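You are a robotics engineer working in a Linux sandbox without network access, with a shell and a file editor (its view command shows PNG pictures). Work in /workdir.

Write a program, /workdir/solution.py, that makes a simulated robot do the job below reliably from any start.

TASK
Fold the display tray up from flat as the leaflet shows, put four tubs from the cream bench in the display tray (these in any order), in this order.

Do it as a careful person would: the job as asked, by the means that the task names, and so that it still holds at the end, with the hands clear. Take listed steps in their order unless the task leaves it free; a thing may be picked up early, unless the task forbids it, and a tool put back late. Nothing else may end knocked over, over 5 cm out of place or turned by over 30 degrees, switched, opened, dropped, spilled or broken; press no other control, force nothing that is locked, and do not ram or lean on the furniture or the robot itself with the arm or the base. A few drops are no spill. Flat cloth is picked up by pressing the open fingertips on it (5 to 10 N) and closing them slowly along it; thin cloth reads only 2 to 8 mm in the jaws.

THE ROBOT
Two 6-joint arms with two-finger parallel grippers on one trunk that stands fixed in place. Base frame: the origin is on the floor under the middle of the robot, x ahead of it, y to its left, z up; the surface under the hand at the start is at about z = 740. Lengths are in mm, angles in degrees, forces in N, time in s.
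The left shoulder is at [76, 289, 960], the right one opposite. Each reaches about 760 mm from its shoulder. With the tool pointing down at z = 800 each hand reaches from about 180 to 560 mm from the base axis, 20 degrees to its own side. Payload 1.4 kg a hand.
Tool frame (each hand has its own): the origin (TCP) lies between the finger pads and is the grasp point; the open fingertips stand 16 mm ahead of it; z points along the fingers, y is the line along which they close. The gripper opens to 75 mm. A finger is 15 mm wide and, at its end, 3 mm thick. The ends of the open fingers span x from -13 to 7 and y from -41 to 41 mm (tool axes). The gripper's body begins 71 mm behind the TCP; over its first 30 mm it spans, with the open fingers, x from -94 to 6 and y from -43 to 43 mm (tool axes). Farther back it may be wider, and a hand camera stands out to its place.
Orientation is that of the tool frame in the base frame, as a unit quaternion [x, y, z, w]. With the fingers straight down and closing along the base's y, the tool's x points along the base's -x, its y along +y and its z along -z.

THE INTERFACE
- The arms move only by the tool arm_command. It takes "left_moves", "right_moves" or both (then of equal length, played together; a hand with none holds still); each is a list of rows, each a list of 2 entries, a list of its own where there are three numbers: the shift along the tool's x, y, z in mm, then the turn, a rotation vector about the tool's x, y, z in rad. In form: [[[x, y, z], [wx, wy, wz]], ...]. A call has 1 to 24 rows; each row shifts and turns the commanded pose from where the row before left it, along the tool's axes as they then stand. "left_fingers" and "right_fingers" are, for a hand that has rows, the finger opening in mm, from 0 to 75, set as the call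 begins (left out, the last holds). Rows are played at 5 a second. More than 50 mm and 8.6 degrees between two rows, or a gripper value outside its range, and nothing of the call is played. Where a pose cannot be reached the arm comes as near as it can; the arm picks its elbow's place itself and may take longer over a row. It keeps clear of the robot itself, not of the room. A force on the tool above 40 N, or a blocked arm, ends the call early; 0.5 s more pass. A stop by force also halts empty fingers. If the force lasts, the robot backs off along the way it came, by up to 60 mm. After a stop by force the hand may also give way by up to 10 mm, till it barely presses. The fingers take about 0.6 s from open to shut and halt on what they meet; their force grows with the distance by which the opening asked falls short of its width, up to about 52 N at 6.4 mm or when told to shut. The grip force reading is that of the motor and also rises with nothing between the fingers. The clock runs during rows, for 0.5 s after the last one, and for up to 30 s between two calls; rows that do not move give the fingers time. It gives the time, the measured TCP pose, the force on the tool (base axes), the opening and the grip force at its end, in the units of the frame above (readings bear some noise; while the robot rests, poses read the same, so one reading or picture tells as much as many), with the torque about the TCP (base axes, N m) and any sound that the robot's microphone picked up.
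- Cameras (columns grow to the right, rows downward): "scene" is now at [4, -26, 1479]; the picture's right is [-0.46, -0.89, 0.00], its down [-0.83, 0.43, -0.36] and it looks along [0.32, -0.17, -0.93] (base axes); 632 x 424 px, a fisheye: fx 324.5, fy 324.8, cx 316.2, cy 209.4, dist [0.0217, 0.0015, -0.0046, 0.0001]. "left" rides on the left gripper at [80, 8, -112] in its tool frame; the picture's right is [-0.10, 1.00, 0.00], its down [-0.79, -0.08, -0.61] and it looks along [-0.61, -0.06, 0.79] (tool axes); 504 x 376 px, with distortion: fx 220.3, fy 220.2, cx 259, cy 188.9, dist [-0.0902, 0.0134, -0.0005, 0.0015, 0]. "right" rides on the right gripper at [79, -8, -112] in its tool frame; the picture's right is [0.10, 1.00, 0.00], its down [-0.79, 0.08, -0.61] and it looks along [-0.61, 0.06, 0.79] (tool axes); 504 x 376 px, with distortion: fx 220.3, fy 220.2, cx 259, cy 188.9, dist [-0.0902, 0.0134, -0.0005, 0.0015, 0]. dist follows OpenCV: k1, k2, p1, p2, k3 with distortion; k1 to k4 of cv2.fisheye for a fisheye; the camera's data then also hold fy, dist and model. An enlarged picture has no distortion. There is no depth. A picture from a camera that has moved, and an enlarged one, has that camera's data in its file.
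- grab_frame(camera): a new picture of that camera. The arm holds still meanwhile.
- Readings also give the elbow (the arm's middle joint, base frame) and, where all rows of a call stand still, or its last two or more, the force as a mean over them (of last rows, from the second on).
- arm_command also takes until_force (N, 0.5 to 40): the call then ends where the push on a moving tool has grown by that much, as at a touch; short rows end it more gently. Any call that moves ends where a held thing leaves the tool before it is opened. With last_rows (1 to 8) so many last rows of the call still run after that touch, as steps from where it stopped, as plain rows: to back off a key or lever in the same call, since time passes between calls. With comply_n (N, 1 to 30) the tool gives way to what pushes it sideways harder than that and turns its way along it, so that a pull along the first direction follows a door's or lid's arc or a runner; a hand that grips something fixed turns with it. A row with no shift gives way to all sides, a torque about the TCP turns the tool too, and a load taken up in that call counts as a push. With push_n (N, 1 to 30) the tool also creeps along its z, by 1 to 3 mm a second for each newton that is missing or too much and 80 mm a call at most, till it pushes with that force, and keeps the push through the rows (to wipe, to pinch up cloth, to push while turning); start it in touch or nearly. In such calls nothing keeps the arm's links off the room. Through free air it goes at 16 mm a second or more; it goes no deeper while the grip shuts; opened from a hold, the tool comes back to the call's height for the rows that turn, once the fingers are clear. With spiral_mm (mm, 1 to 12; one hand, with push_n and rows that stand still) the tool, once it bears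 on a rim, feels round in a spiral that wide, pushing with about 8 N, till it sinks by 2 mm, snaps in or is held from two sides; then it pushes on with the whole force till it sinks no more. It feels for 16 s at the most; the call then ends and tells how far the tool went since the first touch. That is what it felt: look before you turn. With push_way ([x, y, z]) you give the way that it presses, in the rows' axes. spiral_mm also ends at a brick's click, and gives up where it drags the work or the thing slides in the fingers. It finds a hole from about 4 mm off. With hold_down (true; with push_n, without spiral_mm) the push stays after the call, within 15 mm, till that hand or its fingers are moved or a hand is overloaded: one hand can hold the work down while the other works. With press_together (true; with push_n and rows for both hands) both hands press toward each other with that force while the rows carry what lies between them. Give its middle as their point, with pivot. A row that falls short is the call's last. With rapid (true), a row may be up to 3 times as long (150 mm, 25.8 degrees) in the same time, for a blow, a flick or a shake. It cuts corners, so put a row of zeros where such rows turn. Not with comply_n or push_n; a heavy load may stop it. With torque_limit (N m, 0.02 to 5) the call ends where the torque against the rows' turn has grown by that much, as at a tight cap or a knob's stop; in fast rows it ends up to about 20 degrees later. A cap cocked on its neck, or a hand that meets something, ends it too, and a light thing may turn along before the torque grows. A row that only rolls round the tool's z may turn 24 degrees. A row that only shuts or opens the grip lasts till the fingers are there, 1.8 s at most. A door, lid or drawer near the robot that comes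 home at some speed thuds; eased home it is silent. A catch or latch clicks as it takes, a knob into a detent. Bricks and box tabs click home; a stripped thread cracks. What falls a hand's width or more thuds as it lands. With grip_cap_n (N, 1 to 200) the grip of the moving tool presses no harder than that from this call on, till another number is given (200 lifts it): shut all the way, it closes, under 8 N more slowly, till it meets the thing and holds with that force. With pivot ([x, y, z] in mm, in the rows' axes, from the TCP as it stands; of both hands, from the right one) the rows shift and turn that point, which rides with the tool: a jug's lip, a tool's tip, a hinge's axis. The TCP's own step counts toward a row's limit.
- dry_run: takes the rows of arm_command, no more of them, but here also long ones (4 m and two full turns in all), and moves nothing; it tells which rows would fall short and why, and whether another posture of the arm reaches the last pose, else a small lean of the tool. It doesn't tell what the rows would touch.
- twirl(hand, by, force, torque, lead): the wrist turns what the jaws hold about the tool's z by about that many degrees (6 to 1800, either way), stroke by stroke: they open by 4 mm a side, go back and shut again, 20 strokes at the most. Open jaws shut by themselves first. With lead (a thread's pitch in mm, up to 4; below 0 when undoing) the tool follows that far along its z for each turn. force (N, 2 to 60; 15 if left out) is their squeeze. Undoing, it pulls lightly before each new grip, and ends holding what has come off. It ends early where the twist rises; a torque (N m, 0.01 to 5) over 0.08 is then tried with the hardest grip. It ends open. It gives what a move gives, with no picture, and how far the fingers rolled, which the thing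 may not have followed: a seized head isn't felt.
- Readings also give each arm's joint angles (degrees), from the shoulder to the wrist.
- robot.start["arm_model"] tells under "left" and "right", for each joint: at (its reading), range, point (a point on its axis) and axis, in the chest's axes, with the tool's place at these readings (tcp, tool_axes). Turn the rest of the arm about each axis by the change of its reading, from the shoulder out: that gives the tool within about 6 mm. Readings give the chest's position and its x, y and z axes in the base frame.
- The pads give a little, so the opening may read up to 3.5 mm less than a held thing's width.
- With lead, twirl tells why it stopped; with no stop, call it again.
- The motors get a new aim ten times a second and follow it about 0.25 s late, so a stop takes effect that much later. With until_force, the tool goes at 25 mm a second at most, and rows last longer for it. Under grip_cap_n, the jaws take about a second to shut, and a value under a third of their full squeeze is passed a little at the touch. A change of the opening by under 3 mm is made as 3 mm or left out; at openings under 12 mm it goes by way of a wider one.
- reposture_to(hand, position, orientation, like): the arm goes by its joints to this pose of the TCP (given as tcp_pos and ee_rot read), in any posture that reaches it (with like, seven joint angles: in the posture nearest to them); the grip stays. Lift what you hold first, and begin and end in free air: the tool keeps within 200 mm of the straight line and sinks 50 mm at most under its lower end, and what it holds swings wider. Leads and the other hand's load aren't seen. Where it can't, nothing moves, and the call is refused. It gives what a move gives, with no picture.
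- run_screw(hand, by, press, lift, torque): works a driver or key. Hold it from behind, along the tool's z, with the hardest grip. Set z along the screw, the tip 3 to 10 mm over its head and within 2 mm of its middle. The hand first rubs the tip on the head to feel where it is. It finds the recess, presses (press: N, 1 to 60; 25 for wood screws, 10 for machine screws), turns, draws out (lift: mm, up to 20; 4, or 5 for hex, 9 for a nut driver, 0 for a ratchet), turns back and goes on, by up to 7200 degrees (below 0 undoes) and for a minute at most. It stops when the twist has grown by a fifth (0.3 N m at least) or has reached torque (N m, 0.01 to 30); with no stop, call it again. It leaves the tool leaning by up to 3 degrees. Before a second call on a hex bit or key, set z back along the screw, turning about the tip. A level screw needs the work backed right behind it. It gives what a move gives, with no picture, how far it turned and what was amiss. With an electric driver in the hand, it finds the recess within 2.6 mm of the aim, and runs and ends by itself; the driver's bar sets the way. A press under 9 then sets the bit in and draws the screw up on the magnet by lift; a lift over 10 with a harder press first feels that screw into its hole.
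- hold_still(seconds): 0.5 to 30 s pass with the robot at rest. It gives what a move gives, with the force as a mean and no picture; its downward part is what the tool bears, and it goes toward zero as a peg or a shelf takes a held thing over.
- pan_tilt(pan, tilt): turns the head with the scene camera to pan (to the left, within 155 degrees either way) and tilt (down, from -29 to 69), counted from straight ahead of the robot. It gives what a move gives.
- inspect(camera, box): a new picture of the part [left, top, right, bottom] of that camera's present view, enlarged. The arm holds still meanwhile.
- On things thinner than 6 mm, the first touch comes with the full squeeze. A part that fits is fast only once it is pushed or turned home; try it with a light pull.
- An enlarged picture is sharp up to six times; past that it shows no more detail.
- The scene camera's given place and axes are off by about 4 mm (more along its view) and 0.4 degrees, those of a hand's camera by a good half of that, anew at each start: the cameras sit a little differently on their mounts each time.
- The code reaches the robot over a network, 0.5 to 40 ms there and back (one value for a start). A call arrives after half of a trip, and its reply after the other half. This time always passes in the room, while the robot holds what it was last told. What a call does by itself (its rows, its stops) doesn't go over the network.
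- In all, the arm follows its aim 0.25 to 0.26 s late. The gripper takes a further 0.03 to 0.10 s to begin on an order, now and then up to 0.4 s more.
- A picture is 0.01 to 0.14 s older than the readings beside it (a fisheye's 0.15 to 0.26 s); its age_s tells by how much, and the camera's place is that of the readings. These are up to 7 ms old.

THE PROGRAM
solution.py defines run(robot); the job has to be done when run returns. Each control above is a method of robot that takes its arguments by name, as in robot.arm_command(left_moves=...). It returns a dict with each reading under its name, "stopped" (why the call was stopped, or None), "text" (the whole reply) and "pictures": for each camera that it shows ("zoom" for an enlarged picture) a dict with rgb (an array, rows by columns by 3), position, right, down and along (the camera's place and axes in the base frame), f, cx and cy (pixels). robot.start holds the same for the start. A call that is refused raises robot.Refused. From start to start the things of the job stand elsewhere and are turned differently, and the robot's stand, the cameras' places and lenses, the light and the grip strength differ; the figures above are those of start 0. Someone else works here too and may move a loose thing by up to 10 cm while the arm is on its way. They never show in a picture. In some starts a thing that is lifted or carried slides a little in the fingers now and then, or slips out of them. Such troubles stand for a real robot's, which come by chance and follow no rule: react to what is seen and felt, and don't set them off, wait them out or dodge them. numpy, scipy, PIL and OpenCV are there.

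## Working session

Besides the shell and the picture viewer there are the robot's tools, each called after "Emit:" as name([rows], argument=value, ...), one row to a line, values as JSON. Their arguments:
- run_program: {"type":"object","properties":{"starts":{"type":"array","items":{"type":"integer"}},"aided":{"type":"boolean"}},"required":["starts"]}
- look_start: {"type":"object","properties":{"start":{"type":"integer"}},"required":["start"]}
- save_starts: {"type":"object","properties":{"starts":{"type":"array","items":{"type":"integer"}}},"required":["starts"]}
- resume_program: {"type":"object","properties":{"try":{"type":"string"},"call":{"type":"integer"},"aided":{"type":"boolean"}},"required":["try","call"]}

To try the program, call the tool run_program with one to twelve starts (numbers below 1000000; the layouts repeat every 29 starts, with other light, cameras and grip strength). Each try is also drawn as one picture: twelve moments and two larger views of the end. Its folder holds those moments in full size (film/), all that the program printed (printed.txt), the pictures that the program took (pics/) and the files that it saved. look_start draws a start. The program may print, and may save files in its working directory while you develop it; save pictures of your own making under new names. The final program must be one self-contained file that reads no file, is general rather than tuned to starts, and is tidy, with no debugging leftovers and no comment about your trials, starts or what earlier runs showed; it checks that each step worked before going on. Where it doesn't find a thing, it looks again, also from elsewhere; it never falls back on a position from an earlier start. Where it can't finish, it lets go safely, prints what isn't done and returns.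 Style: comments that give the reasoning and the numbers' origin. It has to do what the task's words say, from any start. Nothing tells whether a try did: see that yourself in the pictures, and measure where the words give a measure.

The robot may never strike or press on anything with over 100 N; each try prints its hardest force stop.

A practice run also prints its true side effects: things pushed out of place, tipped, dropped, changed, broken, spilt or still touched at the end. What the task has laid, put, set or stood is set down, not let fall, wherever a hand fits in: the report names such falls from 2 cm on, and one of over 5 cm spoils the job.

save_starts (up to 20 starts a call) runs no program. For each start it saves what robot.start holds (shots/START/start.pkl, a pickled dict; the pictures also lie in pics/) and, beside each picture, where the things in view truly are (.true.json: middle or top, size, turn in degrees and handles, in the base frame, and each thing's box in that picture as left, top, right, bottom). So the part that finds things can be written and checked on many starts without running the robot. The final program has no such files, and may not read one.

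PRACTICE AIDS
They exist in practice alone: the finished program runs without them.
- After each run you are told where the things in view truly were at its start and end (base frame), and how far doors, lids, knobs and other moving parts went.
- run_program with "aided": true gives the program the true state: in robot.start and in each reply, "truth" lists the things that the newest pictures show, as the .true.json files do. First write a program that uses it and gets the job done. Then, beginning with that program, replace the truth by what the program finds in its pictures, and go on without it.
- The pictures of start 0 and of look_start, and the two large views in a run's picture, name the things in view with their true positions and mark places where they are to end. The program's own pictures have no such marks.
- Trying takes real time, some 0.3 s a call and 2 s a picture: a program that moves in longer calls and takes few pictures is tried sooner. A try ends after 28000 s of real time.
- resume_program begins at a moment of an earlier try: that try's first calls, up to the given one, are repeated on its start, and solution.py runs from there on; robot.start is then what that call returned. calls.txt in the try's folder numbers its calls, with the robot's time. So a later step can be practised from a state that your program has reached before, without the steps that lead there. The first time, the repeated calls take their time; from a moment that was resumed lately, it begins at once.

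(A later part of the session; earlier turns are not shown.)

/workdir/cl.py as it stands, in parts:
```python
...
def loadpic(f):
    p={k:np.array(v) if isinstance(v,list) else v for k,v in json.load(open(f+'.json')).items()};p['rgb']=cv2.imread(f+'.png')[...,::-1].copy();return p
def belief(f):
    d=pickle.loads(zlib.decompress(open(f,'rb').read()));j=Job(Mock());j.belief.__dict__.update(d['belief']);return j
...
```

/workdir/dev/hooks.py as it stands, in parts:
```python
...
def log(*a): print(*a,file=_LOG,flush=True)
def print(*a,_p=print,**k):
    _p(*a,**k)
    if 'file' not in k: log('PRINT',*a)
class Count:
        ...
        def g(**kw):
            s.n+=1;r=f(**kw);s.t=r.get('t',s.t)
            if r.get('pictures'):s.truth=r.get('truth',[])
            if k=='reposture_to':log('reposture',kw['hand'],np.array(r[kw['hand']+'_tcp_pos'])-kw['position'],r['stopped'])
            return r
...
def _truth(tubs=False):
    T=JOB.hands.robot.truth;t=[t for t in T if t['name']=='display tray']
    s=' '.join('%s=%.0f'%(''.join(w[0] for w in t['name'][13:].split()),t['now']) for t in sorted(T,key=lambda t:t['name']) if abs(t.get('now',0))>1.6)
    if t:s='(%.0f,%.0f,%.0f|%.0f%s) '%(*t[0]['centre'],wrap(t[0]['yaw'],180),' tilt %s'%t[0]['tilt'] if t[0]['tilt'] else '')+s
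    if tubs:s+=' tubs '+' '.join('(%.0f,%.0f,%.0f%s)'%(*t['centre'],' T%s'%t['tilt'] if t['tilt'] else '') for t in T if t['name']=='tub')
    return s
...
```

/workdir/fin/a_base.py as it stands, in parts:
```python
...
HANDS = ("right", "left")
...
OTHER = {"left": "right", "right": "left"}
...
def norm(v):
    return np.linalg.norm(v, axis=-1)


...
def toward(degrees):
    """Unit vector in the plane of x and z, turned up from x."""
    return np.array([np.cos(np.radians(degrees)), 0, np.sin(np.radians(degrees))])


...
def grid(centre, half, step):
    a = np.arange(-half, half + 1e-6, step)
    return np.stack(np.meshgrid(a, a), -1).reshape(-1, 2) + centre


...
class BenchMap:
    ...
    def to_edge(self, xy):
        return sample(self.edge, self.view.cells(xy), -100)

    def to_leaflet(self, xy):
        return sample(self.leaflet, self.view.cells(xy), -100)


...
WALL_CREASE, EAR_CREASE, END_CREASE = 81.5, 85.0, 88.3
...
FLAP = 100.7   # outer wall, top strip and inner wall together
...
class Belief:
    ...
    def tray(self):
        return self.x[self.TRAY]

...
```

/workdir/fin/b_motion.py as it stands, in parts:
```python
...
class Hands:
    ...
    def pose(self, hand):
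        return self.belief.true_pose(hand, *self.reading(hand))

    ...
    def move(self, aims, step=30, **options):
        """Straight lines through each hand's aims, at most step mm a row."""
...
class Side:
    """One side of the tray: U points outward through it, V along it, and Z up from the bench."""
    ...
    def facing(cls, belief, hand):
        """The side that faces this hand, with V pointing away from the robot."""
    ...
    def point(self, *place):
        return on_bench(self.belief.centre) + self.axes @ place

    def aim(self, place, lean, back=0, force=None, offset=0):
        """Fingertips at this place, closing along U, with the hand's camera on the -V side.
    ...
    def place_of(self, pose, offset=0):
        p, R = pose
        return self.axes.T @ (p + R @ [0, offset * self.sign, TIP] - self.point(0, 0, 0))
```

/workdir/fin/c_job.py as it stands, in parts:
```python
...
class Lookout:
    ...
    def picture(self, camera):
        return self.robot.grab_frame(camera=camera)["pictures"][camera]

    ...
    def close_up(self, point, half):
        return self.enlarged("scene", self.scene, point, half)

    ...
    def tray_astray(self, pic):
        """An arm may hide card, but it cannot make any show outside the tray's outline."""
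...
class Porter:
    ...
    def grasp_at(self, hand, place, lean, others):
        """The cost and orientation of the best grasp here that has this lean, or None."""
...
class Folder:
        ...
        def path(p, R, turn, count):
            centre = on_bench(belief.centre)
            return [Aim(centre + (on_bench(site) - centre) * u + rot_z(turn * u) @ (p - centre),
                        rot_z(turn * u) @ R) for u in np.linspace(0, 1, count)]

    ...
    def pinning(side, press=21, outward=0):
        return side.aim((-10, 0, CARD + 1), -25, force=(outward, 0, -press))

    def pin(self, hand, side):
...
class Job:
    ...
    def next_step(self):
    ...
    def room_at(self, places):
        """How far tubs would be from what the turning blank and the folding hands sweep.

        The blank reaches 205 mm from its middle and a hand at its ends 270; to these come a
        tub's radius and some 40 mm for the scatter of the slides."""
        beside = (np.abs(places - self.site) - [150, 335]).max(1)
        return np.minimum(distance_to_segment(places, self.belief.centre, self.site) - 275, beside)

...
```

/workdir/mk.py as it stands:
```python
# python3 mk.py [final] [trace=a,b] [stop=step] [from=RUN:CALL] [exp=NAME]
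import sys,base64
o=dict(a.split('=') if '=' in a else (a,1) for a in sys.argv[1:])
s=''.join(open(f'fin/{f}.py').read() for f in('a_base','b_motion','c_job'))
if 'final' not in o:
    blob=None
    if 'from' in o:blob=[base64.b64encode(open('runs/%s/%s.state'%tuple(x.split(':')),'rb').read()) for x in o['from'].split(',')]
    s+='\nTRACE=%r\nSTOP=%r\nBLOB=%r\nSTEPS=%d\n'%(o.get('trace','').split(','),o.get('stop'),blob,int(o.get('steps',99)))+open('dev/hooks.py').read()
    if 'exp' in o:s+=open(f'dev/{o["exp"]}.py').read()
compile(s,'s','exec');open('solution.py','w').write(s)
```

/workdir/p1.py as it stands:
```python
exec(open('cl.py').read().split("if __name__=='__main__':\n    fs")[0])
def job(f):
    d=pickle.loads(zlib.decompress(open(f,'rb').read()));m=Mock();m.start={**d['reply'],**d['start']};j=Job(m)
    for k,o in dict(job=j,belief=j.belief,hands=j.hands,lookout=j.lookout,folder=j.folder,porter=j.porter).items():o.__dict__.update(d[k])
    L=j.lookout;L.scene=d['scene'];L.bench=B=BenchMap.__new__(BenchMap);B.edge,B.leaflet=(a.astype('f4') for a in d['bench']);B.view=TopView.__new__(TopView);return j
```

```bash
cd /workdir; cat > t1.py <<'E'
exec(open('p1.py').read())
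j=job('runs/077_start30003/64.state');L,P,H=j.lookout,j.porter,j.hands
print(j.site,j.belief.centre,j.belief.yaw,[ (t.round(),j.room_at(t[None]).round()) for t in L.tubs],[a.turret for a in H.arms.values()])
tub=[t for t in L.tubs if abs(t[0]-622)<5][0];others=[t for t in L.tubs if t is not tub]
for hand in HANDS:
    print(hand,[(lean,(lambda g:g and round(g[0]))(P.grasp_at(hand,tub,lean,others))) for lean in range(0,56,5)])
bench,places=L.bench,grid((400,0),520,10)
good=(j.room_at(places)>15)&(bench.to_edge(places)>45)&(bench.to_leaflet(places)>70)
for o in others:good&=norm(places-o)>100
places=places[good]
reach=np.min([norm(places-a.turret) for a in H.arms.values()],axis=0)
cost=norm(places-tub)+2*np.maximum(np.abs(reach-355)-75,0)
for p in places[np.argsort(cost)[:60:6]]:print(p,[lean for lean in range(0,56,5) if P.grasp_at('right',p,lean,others)])
E
python3 t1.py; head -c 1200 cl.py
```

```text
[470.  30.] [513.2 104.9] -56.961506048018116 [(array([ 637., -256.]), array([17.])), (array([364., 390.]), array([25.])), (array([ 622., -153.]), array([-37.])), (array([299.,  45.]), array([-103.]))] [array([  60.1, -299.9]), array([ 60.1, 300.1])]
right [(0, None), (5, None), (10, None), (15, None), (20, None), (25, None), (30, 0), (35, 0), (40, 0), (45, 0), (50, 0), (55, 0)]
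left [(0, None), (5, None), (10, None), (15, None), (20, None), (25, None), (30, None), (35, None), (40, None), (45, None), (50, None), (55, None)]
[ 690. -170.] [45, 50, 55]
[ 710. -170.] [50, 55]
[480. 400.] []
[ 720. -160.] [55]
[470. 420.] []
[480. 420.] []
[ 690. -350.] [45, 50, 55]
[460. 440.] []
[ 690. -360.] [45, 50, 55]
[510. 400.] []
exec(open('mock.py').read().split("if __name__")[0])
import glob,json,pickle,zlib
def loadpic(f):
    p={k:np.array(v) if isinstance(v,list) else v for k,v in json.load(open(f+'.json')).items()};p['rgb']=cv2.imread(f+'.png')[...,::-1].copy();return p
def belief(f):
    d=pickle.loads(zlib.decompress(open(f,'rb').read()));j=Job(Mock());j.belief.__dict__.update(d['belief']);return j
if __name__=='__main__':
    fs=sorted(glob.glob('runs/048_start10/pics/*scene.json'));print(fs)
    j=belief('runs/048_start10/328.state');b=j.belief;I=[]
    for f in fs[:4]:
        p=loadpic(f[:-5]);v=TopView(b.corrected(p));names=[(k,1) for k in('outer','top','inner')];sc=[]
        for shape in [(90,90,90),(50,50,20),(36,40,20),(17,66,21),(0,3,3),(30,3,3)]:
            st=b.tray;st[[3+HINGES.index(n) for n in names]]=np.radians(shape);sc.append((np.where(v.teal,1,-1)*v.cover(panel_bodies(st))).sum())
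        print(sc);c=v.cells(b.centre).astype(int);s=np.s_[c[1]-40:c[1]+40,c[0]-55:c[0]+55]
        I.append(cv2.resize(np.vstack([v.rgb[s][...,::-1],np.dstack([v.teal[s]*255]*3).astype('u1')]),None,fx=3,fy=3))
    cv2.imwrite('m.png',np.hstack(I))
```

View /workdir/runs/077_start30003/pics/007_scene.png

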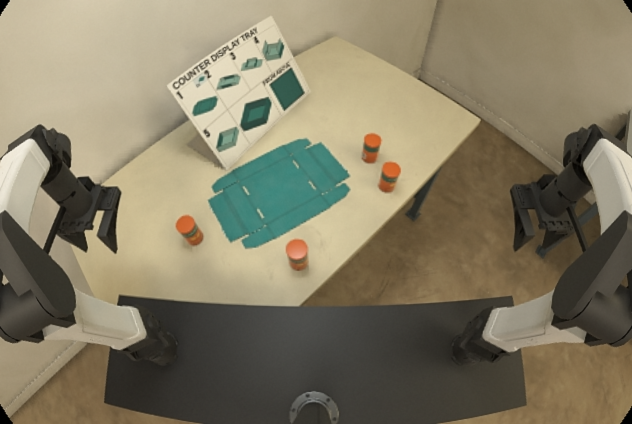

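```bash
cd /workdir; cat > t2.py <<'E'
import re,glob,numpy as np
# per lift_edge attempt: kind, hand, level, force at level, touch U, force at touch, end-of-arc, result
rows=[]
for f in sorted(glob.glob('runs/06[29]_*/log.txt')+glob.glob('runs/077_*/log.txt')):
    if '30001' in f or '30004' in f:continue
    L=open(f).read().split('\n');step=None;buf=[];prev=0
    for l in L:
        if l.startswith('STEP'):step=l.split()[6];hand=l.split()[7][0] if step.startswith('fold') else None;buf=[];k=0
        m=re.match(r'\s*\d+\s+\d+ lift_edge\s+(\w) \[(.*?)\] L \[(.*?)\] e \[(.*?)\] F \[(.*?)\]',l)
        if m and m[1]==hand:buf.append([np.array(m[i].split(),float) for i in(2,3,4,5)])
        if l.startswith('   see') and len(buf)==6:
            k+=1;rows.append((f[5:-8],step,hand,k,buf));buf=[]
for kind in('fold_side','fold_end'):
    R=[r for r in rows if r[1]==kind];print(kind,len(R),'attempt counts',np.bincount([r[3] for r in R]))
    held=lambda r:r[4][3][2][0]>(20 if kind=='fold_side' else 7)
    for k in(1,2,3):print('  attempt',k,'held to the end',np.mean([held(r) for r in R if r[3]==k]).round(2))
    if kind=='fold_end':
        for i,r in enumerate(R):
            b=r[4]
            if r[3]>1 or (i+1<len(R) and R[i+1][3]>1):print(r[0][4:],r[2],r[3],'down U %.0f z %.1f Fz %d | touch U %.0f z %.1f F %d %d | end %.0f %.0f eU %.0f'%(b[1][0][0],b[1][0][2],b[1][3][2],b[2][0][0],b[2][0][2],b[2][3][0],b[2][3][2],b[3][0][0],b[3][0][2],b[3][2][0]))
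        G=[r[4] for i,r in enumerate(R) if r[3]==1 and not(i+1<len(R) and R[i+1][3]>1)]
        A=np.array([[b[1][0][0],b[1][0][2],b[1][3][2],b[2][0][0],b[2][0][2],b[2][3][0],b[2][3][2],b[3][2][0]] for b in G]);print(len(G),A.mean(0).round(1),A.std(0).round(1))
E
python3 t2.py
```

```text
fold_side 72 attempt counts [ 0 66  6]
  attempt 1 held to the end 0.89
  attempt 2 held to the end 0.83
  attempt 3 held to the end nan
fold_end 94 attempt counts [ 0 69 19  6]
  attempt 1 held to the end 0.62
  attempt 2 held to the end 0.58
  attempt 3 held to the end 0.5
start10 l 1 down U 162 z 5.4 Fz 13 | touch U 156 z 5.8 F 11 10 | end 97 87 eU 2
start10 l 2 down U 165 z 4.6 Fz 15 | touch U 156 z 5.1 F 11 12 | end 97 86 eU 1
start10 l 3 down U 164 z 4.7 Fz 14 | touch U 156 z 5.7 F 12 10 | end 109 86 eU 13
start13 r 1 down U 162 z 4.3 Fz 13 | touch U 154 z 4.3 F 10 13 | end 94 85 eU 0
start13 r 2 down U 162 z 3.7 Fz 11 | touch U 154 z 4.5 F 8 11 | end 111 85 eU 16
start15 r 1 down U 166 z 4.5 Fz 16 | touch U 157 z 5.4 F 11 12 | end 95 88 eU -1
start15 r 2 down U 164 z 4.5 Fz 17 | touch U 157 z 5.5 F 10 12 | end 95 88 eU 0
start15 r 3 down U 163 z 4.4 Fz 17 | touch U 158 z 5.5 F 12 11 | end 96 87 eU 0
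start16 r 1 down U 162 z 4.9 Fz 13 | touch U 155 z 5.7 F 11 8 | end 93 89 eU 0
start16 r 2 down U 165 z 4.4 Fz 15 | touch U 156 z 5.4 F 11 9 | end 96 88 eU 2
start16 r 3 down U 164 z 4.5 Fz 13 | touch U 155 z 5.4 F 9 8 | end 107 87 eU 13
start17 l 1 down U 162 z 6.1 Fz 14 | touch U 155 z 6.8 F 9 11 | end 93 89 eU -1
start17 l 2 down U 164 z 5.7 Fz 15 | touch U 158 z 6.4 F 11 11 | end 108 88 eU 10
start19 l 1 down U 162 z 4.7 Fz 13 | touch U 156 z 5.4 F 11 9 | end 98 87 eU 3
start19 l 2 down U 165 z 4.4 Fz 15 | touch U 156 z 5.3 F 9 10 | end 108 87 eU 12
start20 l 1 down U 164 z 4.1 Fz 13 | touch U 156 z 4.5 F 9 11 | end 94 87 eU -0
start20 l 2 down U 162 z 4.2 Fz 11 | touch U 156 z 5.0 F 10 8 | end 108 87 eU 13
start21 l 1 down U 164 z 5.8 Fz 10 | touch U 155 z 6.5 F 9 9 | end 96 90 eU 2
start21 l 2 down U 163 z 5.5 Fz 14 | touch U 155 z 6.4 F 12 8 | end 108 89 eU 14
start8 r 1 down U 167 z 2.5 Fz 10 | touch U 154 z 4.1 F 7 6 | end 96 87 eU 3
start8 r 2 down U 168 z 2.8 Fz 7 | touch U 153 z 4.4 F 9 4 | end 101 88 eU 9
start4038 l 1 down U 163 z 4.3 Fz 12 | touch U 154 z 5.1 F 10 8 | end 93 88 eU 1
start4038 l 2 down U 164 z 4.4 Fz 11 | touch U 155 z 5.4 F 11 7 | end 94 88 eU 1
start4038 l 3 down U 165 z 4.2 Fz 12 | touch U 156 z 5.2 F 8 7 | end 97 88 eU 3
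start5028 r 1 down U 163 z 4.0 Fz 11 | touch U 154 z 4.9 F 9 9 | end 94 87 eU 1
start5028 r 2 down U 163 z 3.9 Fz 11 | touch U 154 z 4.4 F 10 11 | end 100 87 eU 7
start7011 l 1 down U 162 z 3.9 Fz 9 | touch U 155 z 4.2 F 10 8 | end 95 87 eU 1
start7011 l 2 down U 164 z 3.6 Fz 10 | touch U 155 z 4.3 F 11 8 | end 109 86 eU 14
start8027 l 1 down U 160 z 4.3 Fz 9 | touch U 154 z 4.4 F 11 8 | end 93 88 eU 1
start8027 l 2 down U 163 z 3.6 Fz 10 | touch U 155 z 4.5 F 9 10 | end 107 88 eU 13
start30005 l 1 down U 163 z 4.9 Fz 13 | touch U 155 z 5.4 F 11 12 | end 95 88 eU 1
start30005 l 2 down U 163 z 4.7 Fz 11 | touch U 156 z 5.4 F 9 12 | end 109 87 eU 13
start30006 l 1 down U 164 z 4.4 Fz 14 | touch U 156 z 4.7 F 10 10 | end 98 87 eU 3
start30006 l 2 down U 164 z 4.3 Fz 12 | touch U 156 z 5.1 F 9 8 | end 97 87 eU 3
start30009 l 1 down U 163 z 4.3 Fz 12 | touch U 155 z 5.3 F 11 10 | end 94 87 eU 1
start30009 l 2 down U 165 z 4.3 Fz 12 | touch U 155 z 5.1 F 9 9 | end 109 87 eU 14
start30010 l 1 down U 163 z 4.5 Fz 14 | touch U 157 z 4.8 F 11 13 | end 99 87 eU 3
start30010 l 2 down U 165 z 4.4 Fz 15 | touch U 158 z 4.9 F 8 11 | end 98 88 eU 1
start30010 l 3 down U 165 z 4.1 Fz 15 | touch U 156 z 5.6 F 10 9 | end 97 87 eU 2
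start30011 r 1 down U 166 z 5.7 Fz 12 | touch U 155 z 6.4 F 11 10 | end 99 86 eU 5
start30011 r 2 down U 167 z 4.7 Fz 12 | touch U 155 z 5.7 F 10 11 | end 96 86 eU 3
start30011 r 3 down U 168 z 4.5 Fz 13 | touch U 158 z 5.5 F 9 11 | end 112 86 eU 14
start30012 l 1 down U 161 z 3.5 Fz 8 | touch U 154 z 3.7 F 10 9 | end 94 86 eU 2
start30012 l 2 down U 164 z 3.2 Fz 10 | touch U 155 z 3.7 F 12 6 | end 106 87 eU 12
50 [162.4   4.3  12.  155.4   4.8  10.2   9.9  12.3] [1.4 0.8 2.7 1.6 1.  1.4 1.6 4.3]
numpy/_core/fromnumeric.py:3860: RuntimeWarning: Mean of empty slice.
  return _methods._mean(a, axis=axis, dtype=dtype,
numpy/_core/_methods.py:144: RuntimeWarning: invalid value encountered in scalar divide
  ret = ret.dtype.type(ret / rcount)
```

```bash
cd /workdir; grep STEP runs/077_start30010/log.txt | cut -c1-60 | sed -n '9,13p'; cat > dev/le.py <<'E'

def experiment(j):
    H,L,F,b=j.hands,j.lookout,j.folder,j.belief
    L.scene=L.picture('scene')
    hand=j.next_step()[1];side=Side.facing(b,hand);end=side.outward[0];F.pin(hand,side)
    hands,length,edge=H,FLAP,END_CREASE+FLAP
    def finger(place,force=None,lean=5):return side.aim(place,lean,force=force,offset=30)
    for rep in range(2):
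      for press,pull,lean,down in[(6,2.5,5,7),(8,2.5,5,7),(10,2.5,5,7),(6,2.5,15,7),(8,2.5,15,7),(6,2.5,5,2),(8,2.5,5,2),(8,5,5,7),(8,2.5,25,7)]:
        hands.move({hand:[finger((edge+5,0,40),lean=lean),finger((edge+5,0,12),lean=lean)]},fingers={hand:60})
        hands.move({hand:finger((edge+3,0,1),(0,0,-5),lean)},step=5)
        level=side.place_of(hands.pose(hand),30)[2]
        hands.move({hand:finger((edge-1.5,0,level),(-max(press,10),0,-down),lean),OTHER[hand]:F.pinning(side,outward=press/2)},step=5)
        touch=np.clip(side.place_of(hands.pose(hand),30)[0],edge-11,edge+2)
        pivot=np.array([touch-length,0,level])
        hands.move({hand:[finger(pivot+length*toward(a),min(a/12,1)*pull*toward(a+90)-press*toward(a),lean) for a in np.linspace(0,14,3)]},step=16)
        L.close_up(side.point(130,0,10),130)
        log('EXP',press,pull,lean,down,'lev %.1f touch %.1f'%(level,touch),side.place_of(hands.pose(hand),30),_truth().split(')')[-1])
        hands.move({hand:finger(pivot+(length+18)*toward(14),lean=lean),OTHER[hand]:F.pinning(side)},step=12)
E
python3 mk.py from=077_start30010:266 exp=le
```

```text
STEP 120 t 164 real 263 fold_side right site [440.   0.]
STEP 162 t 239 real 389 fold_side left site [440.   0.]
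STEP 204 t 312 real 513 swivel [440.   0.] 87.1385790359937 
STEP 215 t 333 real 544 fold_end right site [440.   0.]
STEP 266 t 402 real 658 fold_end left site [440.   0.]
```

Emit:
resume_program(try="077_start30010", call=266, aided=true)

```text
start 30010: the program ran to its end; ended at 535 s after 117 calls; force stops 0; side effects: tub tray is still touched; picture: runs/080_start30010/film.png
truly, at the start (base frame, mm): display tray middle [403.0, 10.0, 741.0], turned -101.0 degrees; tub middle [495.0, 258.0, 780.0], turned -127.0 degrees; display tray inside top [407.0, 9.0, 743.0], turned -101.0 degrees; tub middle [494.0, -277.0, 780.0], turned -63.0 degrees; tub middle [329.0, 260.0, 780.0], turned -120.0 degrees; tub middle [326.0, -283.0, 780.0], turned -83.0 degrees; display tray right front ear middle [277.0, -88.0, 741.0], turned to 0.0 degrees (shut 90.0, open 0.0); display tray right wall top middle [375.0, -127.0, 741.0], turned to 0.0 degrees (shut 90.0, open 0.0); display tray right inner wall middle [370.0, -153.0, 741.0], turned to 0.0 degrees (shut 90.0, open 0.0); display tray right outer wall middle [381.0, -100.0, 741.0], turned to 0.0 degrees (shut 90.0, open 0.0); display tray front wall middle [299.0, 31.0, 741.0], turned to 0.0 degrees (shut 90.0, open 0.0); display tray right back ear middle [481.0, -130.0, 741.0], turned to 0.0 degrees (shut 90.0, open 0.0); display tray left front ear middle [325.0, 150.0, 741.0], turned to 0.0 degrees (shut 90.0, open 0.0); display tray back wall middle [506.0, -11.0, 741.0], turned to 0.0 degrees (shut 90.0, open 0.0); display tray left outer wall middle [425.0, 120.0, 741.0], turned to 0.0 degrees (shut 90.0, open 0.0); display tray left wall top middle [431.0, 147.0, 741.0],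 turned to 0.0 degrees (shut 90.0, open 0.0)
truly, at the end (base frame, mm): display tray middle [440.0, -10.0, 741.0], turned -90.0 degrees; display tray inside top [444.0, -10.0, 743.0], turned -90.0 degrees; tub middle [341.0, 356.0, 780.0], turned -100.0 degrees; tub middle [479.0, 357.0, 780.0], turned -113.0 degrees; display tray left inner wall middle [439.0, 157.0, 742.0], turned to 0.7 degrees (shut 90.0, open 0.0); display tray left wall top middle [439.0, 130.0, 742.0], turned to 0.5 degrees (shut 90.0, open 0.0); display tray right inner wall middle [440.0, -92.0, 766.0], turned to 91.0 degrees (shut 90.0, open 0.0); display tray right outer wall middle [440.0, -99.0, 766.0], turned to 89.4 degrees (shut 90.0, open 0.0); display tray right wall top middle [440.0, -95.0, 790.0], turned to 88.1 degrees (shut 90.0, open 0.0); display tray back wall middle [522.0, -10.0, 766.0], turned to 88.3 degrees (shut 90.0, open 0.0); display tray left outer wall middle [439.0, 102.0, 742.0], turned to 0.1 degrees (shut 90.0, open 0.0); display tray right front ear middle [395.0, -96.0, 765.0], turned to 89.6 degrees (shut 90.0, open 0.0); display tray front wall middle [358.0, -11.0, 766.0], turned to 88.5 degrees (shut 90.0, open 0.0); display tray left front ear middle [393.0, 79.0, 765.0], turned to 83.1 degrees (shut 90.0, open 0.0); display tray left back ear middle [485.0, 79.0, 765.0], turned to 83.4 degrees (shut 90.0, open 0.0); leaflet middle [765.0, -35.0, 873.0], turned -76.0 degrees
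truly, parts that move: display tray right front ear turns from 90 (shut) to 0 (open) degrees: 0 at the start, -78.6 to 159.6 on the way, 89.6 at the end; display tray right wall top turns from 90 (shut) to 0 (open) degrees: 0 at the start, 0 to 99.8 on the way, 88.1 at the end; display tray right inner wall turns from 90 (shut) to 0 (open) degrees: 0 at the start, 0 to 111.3 on the way, 91 at the end; display tray right outer wall turns from 90 (shut) to 0 (open) degrees: 0 at the start, 0 to 92.7 on the way, 89.4 at the end; display tray front wall turns from 90 (shut) to 0 (open) degrees: 0 at the start, -0.1 to 161.2 on the way, 88.5 at the end; display tray right back ear turns from 90 (shut) to 0 (open) degrees: 0 at the start, -78.4 to 159.6 on the way, 89.6 at the end; display tray left front ear turns from 90 (shut) to 0 (open) degrees: 0 at the start, -78.2 to 164.8 on the way, 83.1 at the end; display tray back wall turns from 90 (shut) to 0 (open) degrees: 0 at the start, -0.1 to 161.1 on the way, 88.3 at the end
```

```bash
cd /workdir; grep EXP runs/080_start30010/log.txt | sed -E 's/ (bw|fw|l[bf]e|r[bf]e)=[-0-9]+//g' | cut -c1-140
```

```text
EXP 6 2.5 5 7 lev 1.8 touch 186.6 [182.8  -4.7  27.3]  liw=5 low=8 lwt=6 riw=91 row=89 rwt=88
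EXP 8 2.5 5 7 lev 1.7 touch 188.5 [183.2  -5.3  25.8]  liw=5 low=8 lwt=6 riw=91 row=89 rwt=88
EXP 10 2.5 5 7 lev 2.0 touch 184.7 [180.3  -4.6  27.8]  liw=8 low=6 lwt=9 riw=91 row=89 rwt=88
EXP 6 2.5 15 7 lev 2.2 touch 185.3 [183.2  -5.   27.9]  liw=5 low=8 lwt=6 riw=91 row=89 rwt=88
EXP 8 2.5 15 7 lev 2.3 touch 185.4 [183.2  -4.1  26.4]  liw=5 low=7 lwt=6 riw=91 row=89 rwt=88
EXP 6 2.5 5 2 lev 2.2 touch 184.5 [183.1  -5.1  27.5]  liw=5 low=8 lwt=6 riw=91 row=89 rwt=88
EXP 8 2.5 5 2 lev 2.0 touch 184.5 [182.1  -3.7  26.9]  liw=6 low=7 lwt=7 riw=91 row=89 rwt=88
EXP 8 5 5 7 lev 2.5 touch 185.1 [181.1  -4.3  29.5]  liw=7 low=8 lwt=8 riw=91 row=89 rwt=88
EXP 8 2.5 25 7 lev 2.2 touch 185.6 [182.   -4.1  27.9]  liw=7 low=6 lwt=8 riw=91 row=89 rwt=88
EXP 6 2.5 5 7 lev 2.1 touch 184.9 [182.5  -4.6  27.8]  liw=5 low=8 lwt=6 riw=91 row=89 rwt=88
EXP 8 2.5 5 7 lev 2.0 touch 185.3 [182.3  -4.   26.4]  liw=6 low=7 lwt=6 riw=91 row=89 rwt=88
EXP 10 2.5 5 7 lev 1.7 touch 185.2 [181.4  -5.4  27.5]  liw=7 low=6 lwt=7 riw=91 row=89 rwt=88
EXP 6 2.5 15 7 lev 2.6 touch 185.3 [183.   -5.8  29. ]  liw=6 low=8 lwt=6 riw=91 row=89 rwt=88
EXP 8 2.5 15 7 lev 2.1 touch 185.5 [181.9  -4.2  27.2]  liw=7 low=6 lwt=8 riw=91 row=89 rwt=88
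EXP 6 2.5 5 2 lev 2.1 touch 184.2 [182.6  -4.8  28.2]  liw=6 low=8 lwt=6 riw=91 row=89 rwt=88
EXP 8 2.5 5 2 lev 1.8 touch 184.3 [181.6  -4.5  28. ]  liw=6 low=7 lwt=7 riw=91 row=89 rwt=88
EXP 8 5 5 7 lev 2.0 touch 184.7 [181.3  -4.4  29.3]  liw=7 low=7 lwt=8 riw=91 row=89 rwt=88
EXP 8 2.5 25 7 lev 2.2 touch 185.8 [162.7  -5.8  34.2]  riw=91 row=89 rwt=88
```

```bash
cd /workdir; cat > t3.py <<'E'
exec(open('p1.py').read())
import os,re,collections
def scenes(run):
    """state call -> scene picture file, by order of surveys"""
    out=[]
    for f in sorted(glob.glob(run+'/pics/*_scene.json'),key=lambda f:int(os.path.basename(f).split('_')[0])):out.append((f[:-5],np.array(json.load(open(f))['position'])))
    return out
def pairs(run):
    calls=[l.split() for l in open(run+'/calls.txt')]
    log=open(run+'/log.txt').read().split('\n')
    fs=[f for f,_ in scenes(run)][1:]
    # each scene grab is either a survey view (followed by 'found') or the check in transfer
    ev=[];i=0
    for k,l in enumerate(log):
        if l.startswith('   found'):ev.append('s')
        elif l.startswith('   astray') and 'transfer' in log[k-1]:ev.append('t')
        elif l.startswith('STEP'):ev.append((int(l.split()[1]),l.split()[6]))
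    last=None
    for e in ev:
        if isinstance(e,str):
            if i>=len(fs):return
            last=fs[i];i+=1
        else:yield e[0],e[1],last
if __name__=='__main__':
  R=collections.defaultdict(list)
  for run in sorted(glob.glob('runs/069_*')+glob.glob('runs/077_*')):
    for n,step,f in pairs(run):
        j=job(f'{run}/{n}.state');L=j.lookout;pic=loadpic(f)
        L.tray_astray(pic);R[step,len(j.folder.folded),sum(j.folder.clicks.values())//2].append(L.astray)
        if L.astray>20:print(run,n,step,L.astray,os.path.basename(f),np.degrees(j.belief.tray[3:]).round())
  for k in sorted(R):print(k,len(R[k]),np.percentile(R[k],[50,90,100]).round())
E
python3 t3.py 2>&1 | cut -c1-150 | tail -60
```

```text
runs/077_start30004 180 drag 297 194_scene [ 74. -34. -38.   0.   0.   0.   0.   0.   0.   0.   0.   0.]
('None', 6, 2) 20 [0. 0. 0.]
('calibrate', 0, 0) 24 [0. 0. 0.]
('drag', 0, 0) 56 [  0.   0. 297.]
('fold_end', 6, 0) 32 [ 0.  8. 18.]
('fold_end', 6, 1) 23 [0. 0. 0.]
('fold_end', 6, 2) 6 [0. 0. 0.]
('fold_side', 0, 0) 24 [0. 0. 0.]
('fold_side', 1, 0) 1 [0. 0. 0.]
('fold_side', 3, 0) 22 [0. 0. 0.]
('fold_side', 4, 0) 1 [1. 1. 1.]
('stand_aside', 0, 0) 87 [0. 0. 0.]
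('stand_aside', 6, 2) 1 [0. 0. 0.]
('stand_in_tray', 6, 2) 95 [0. 0. 0.]
('swivel', 6, 0) 22 [0. 0. 0.]
('swivel', 6, 2) 1 [0. 0. 0.]
```

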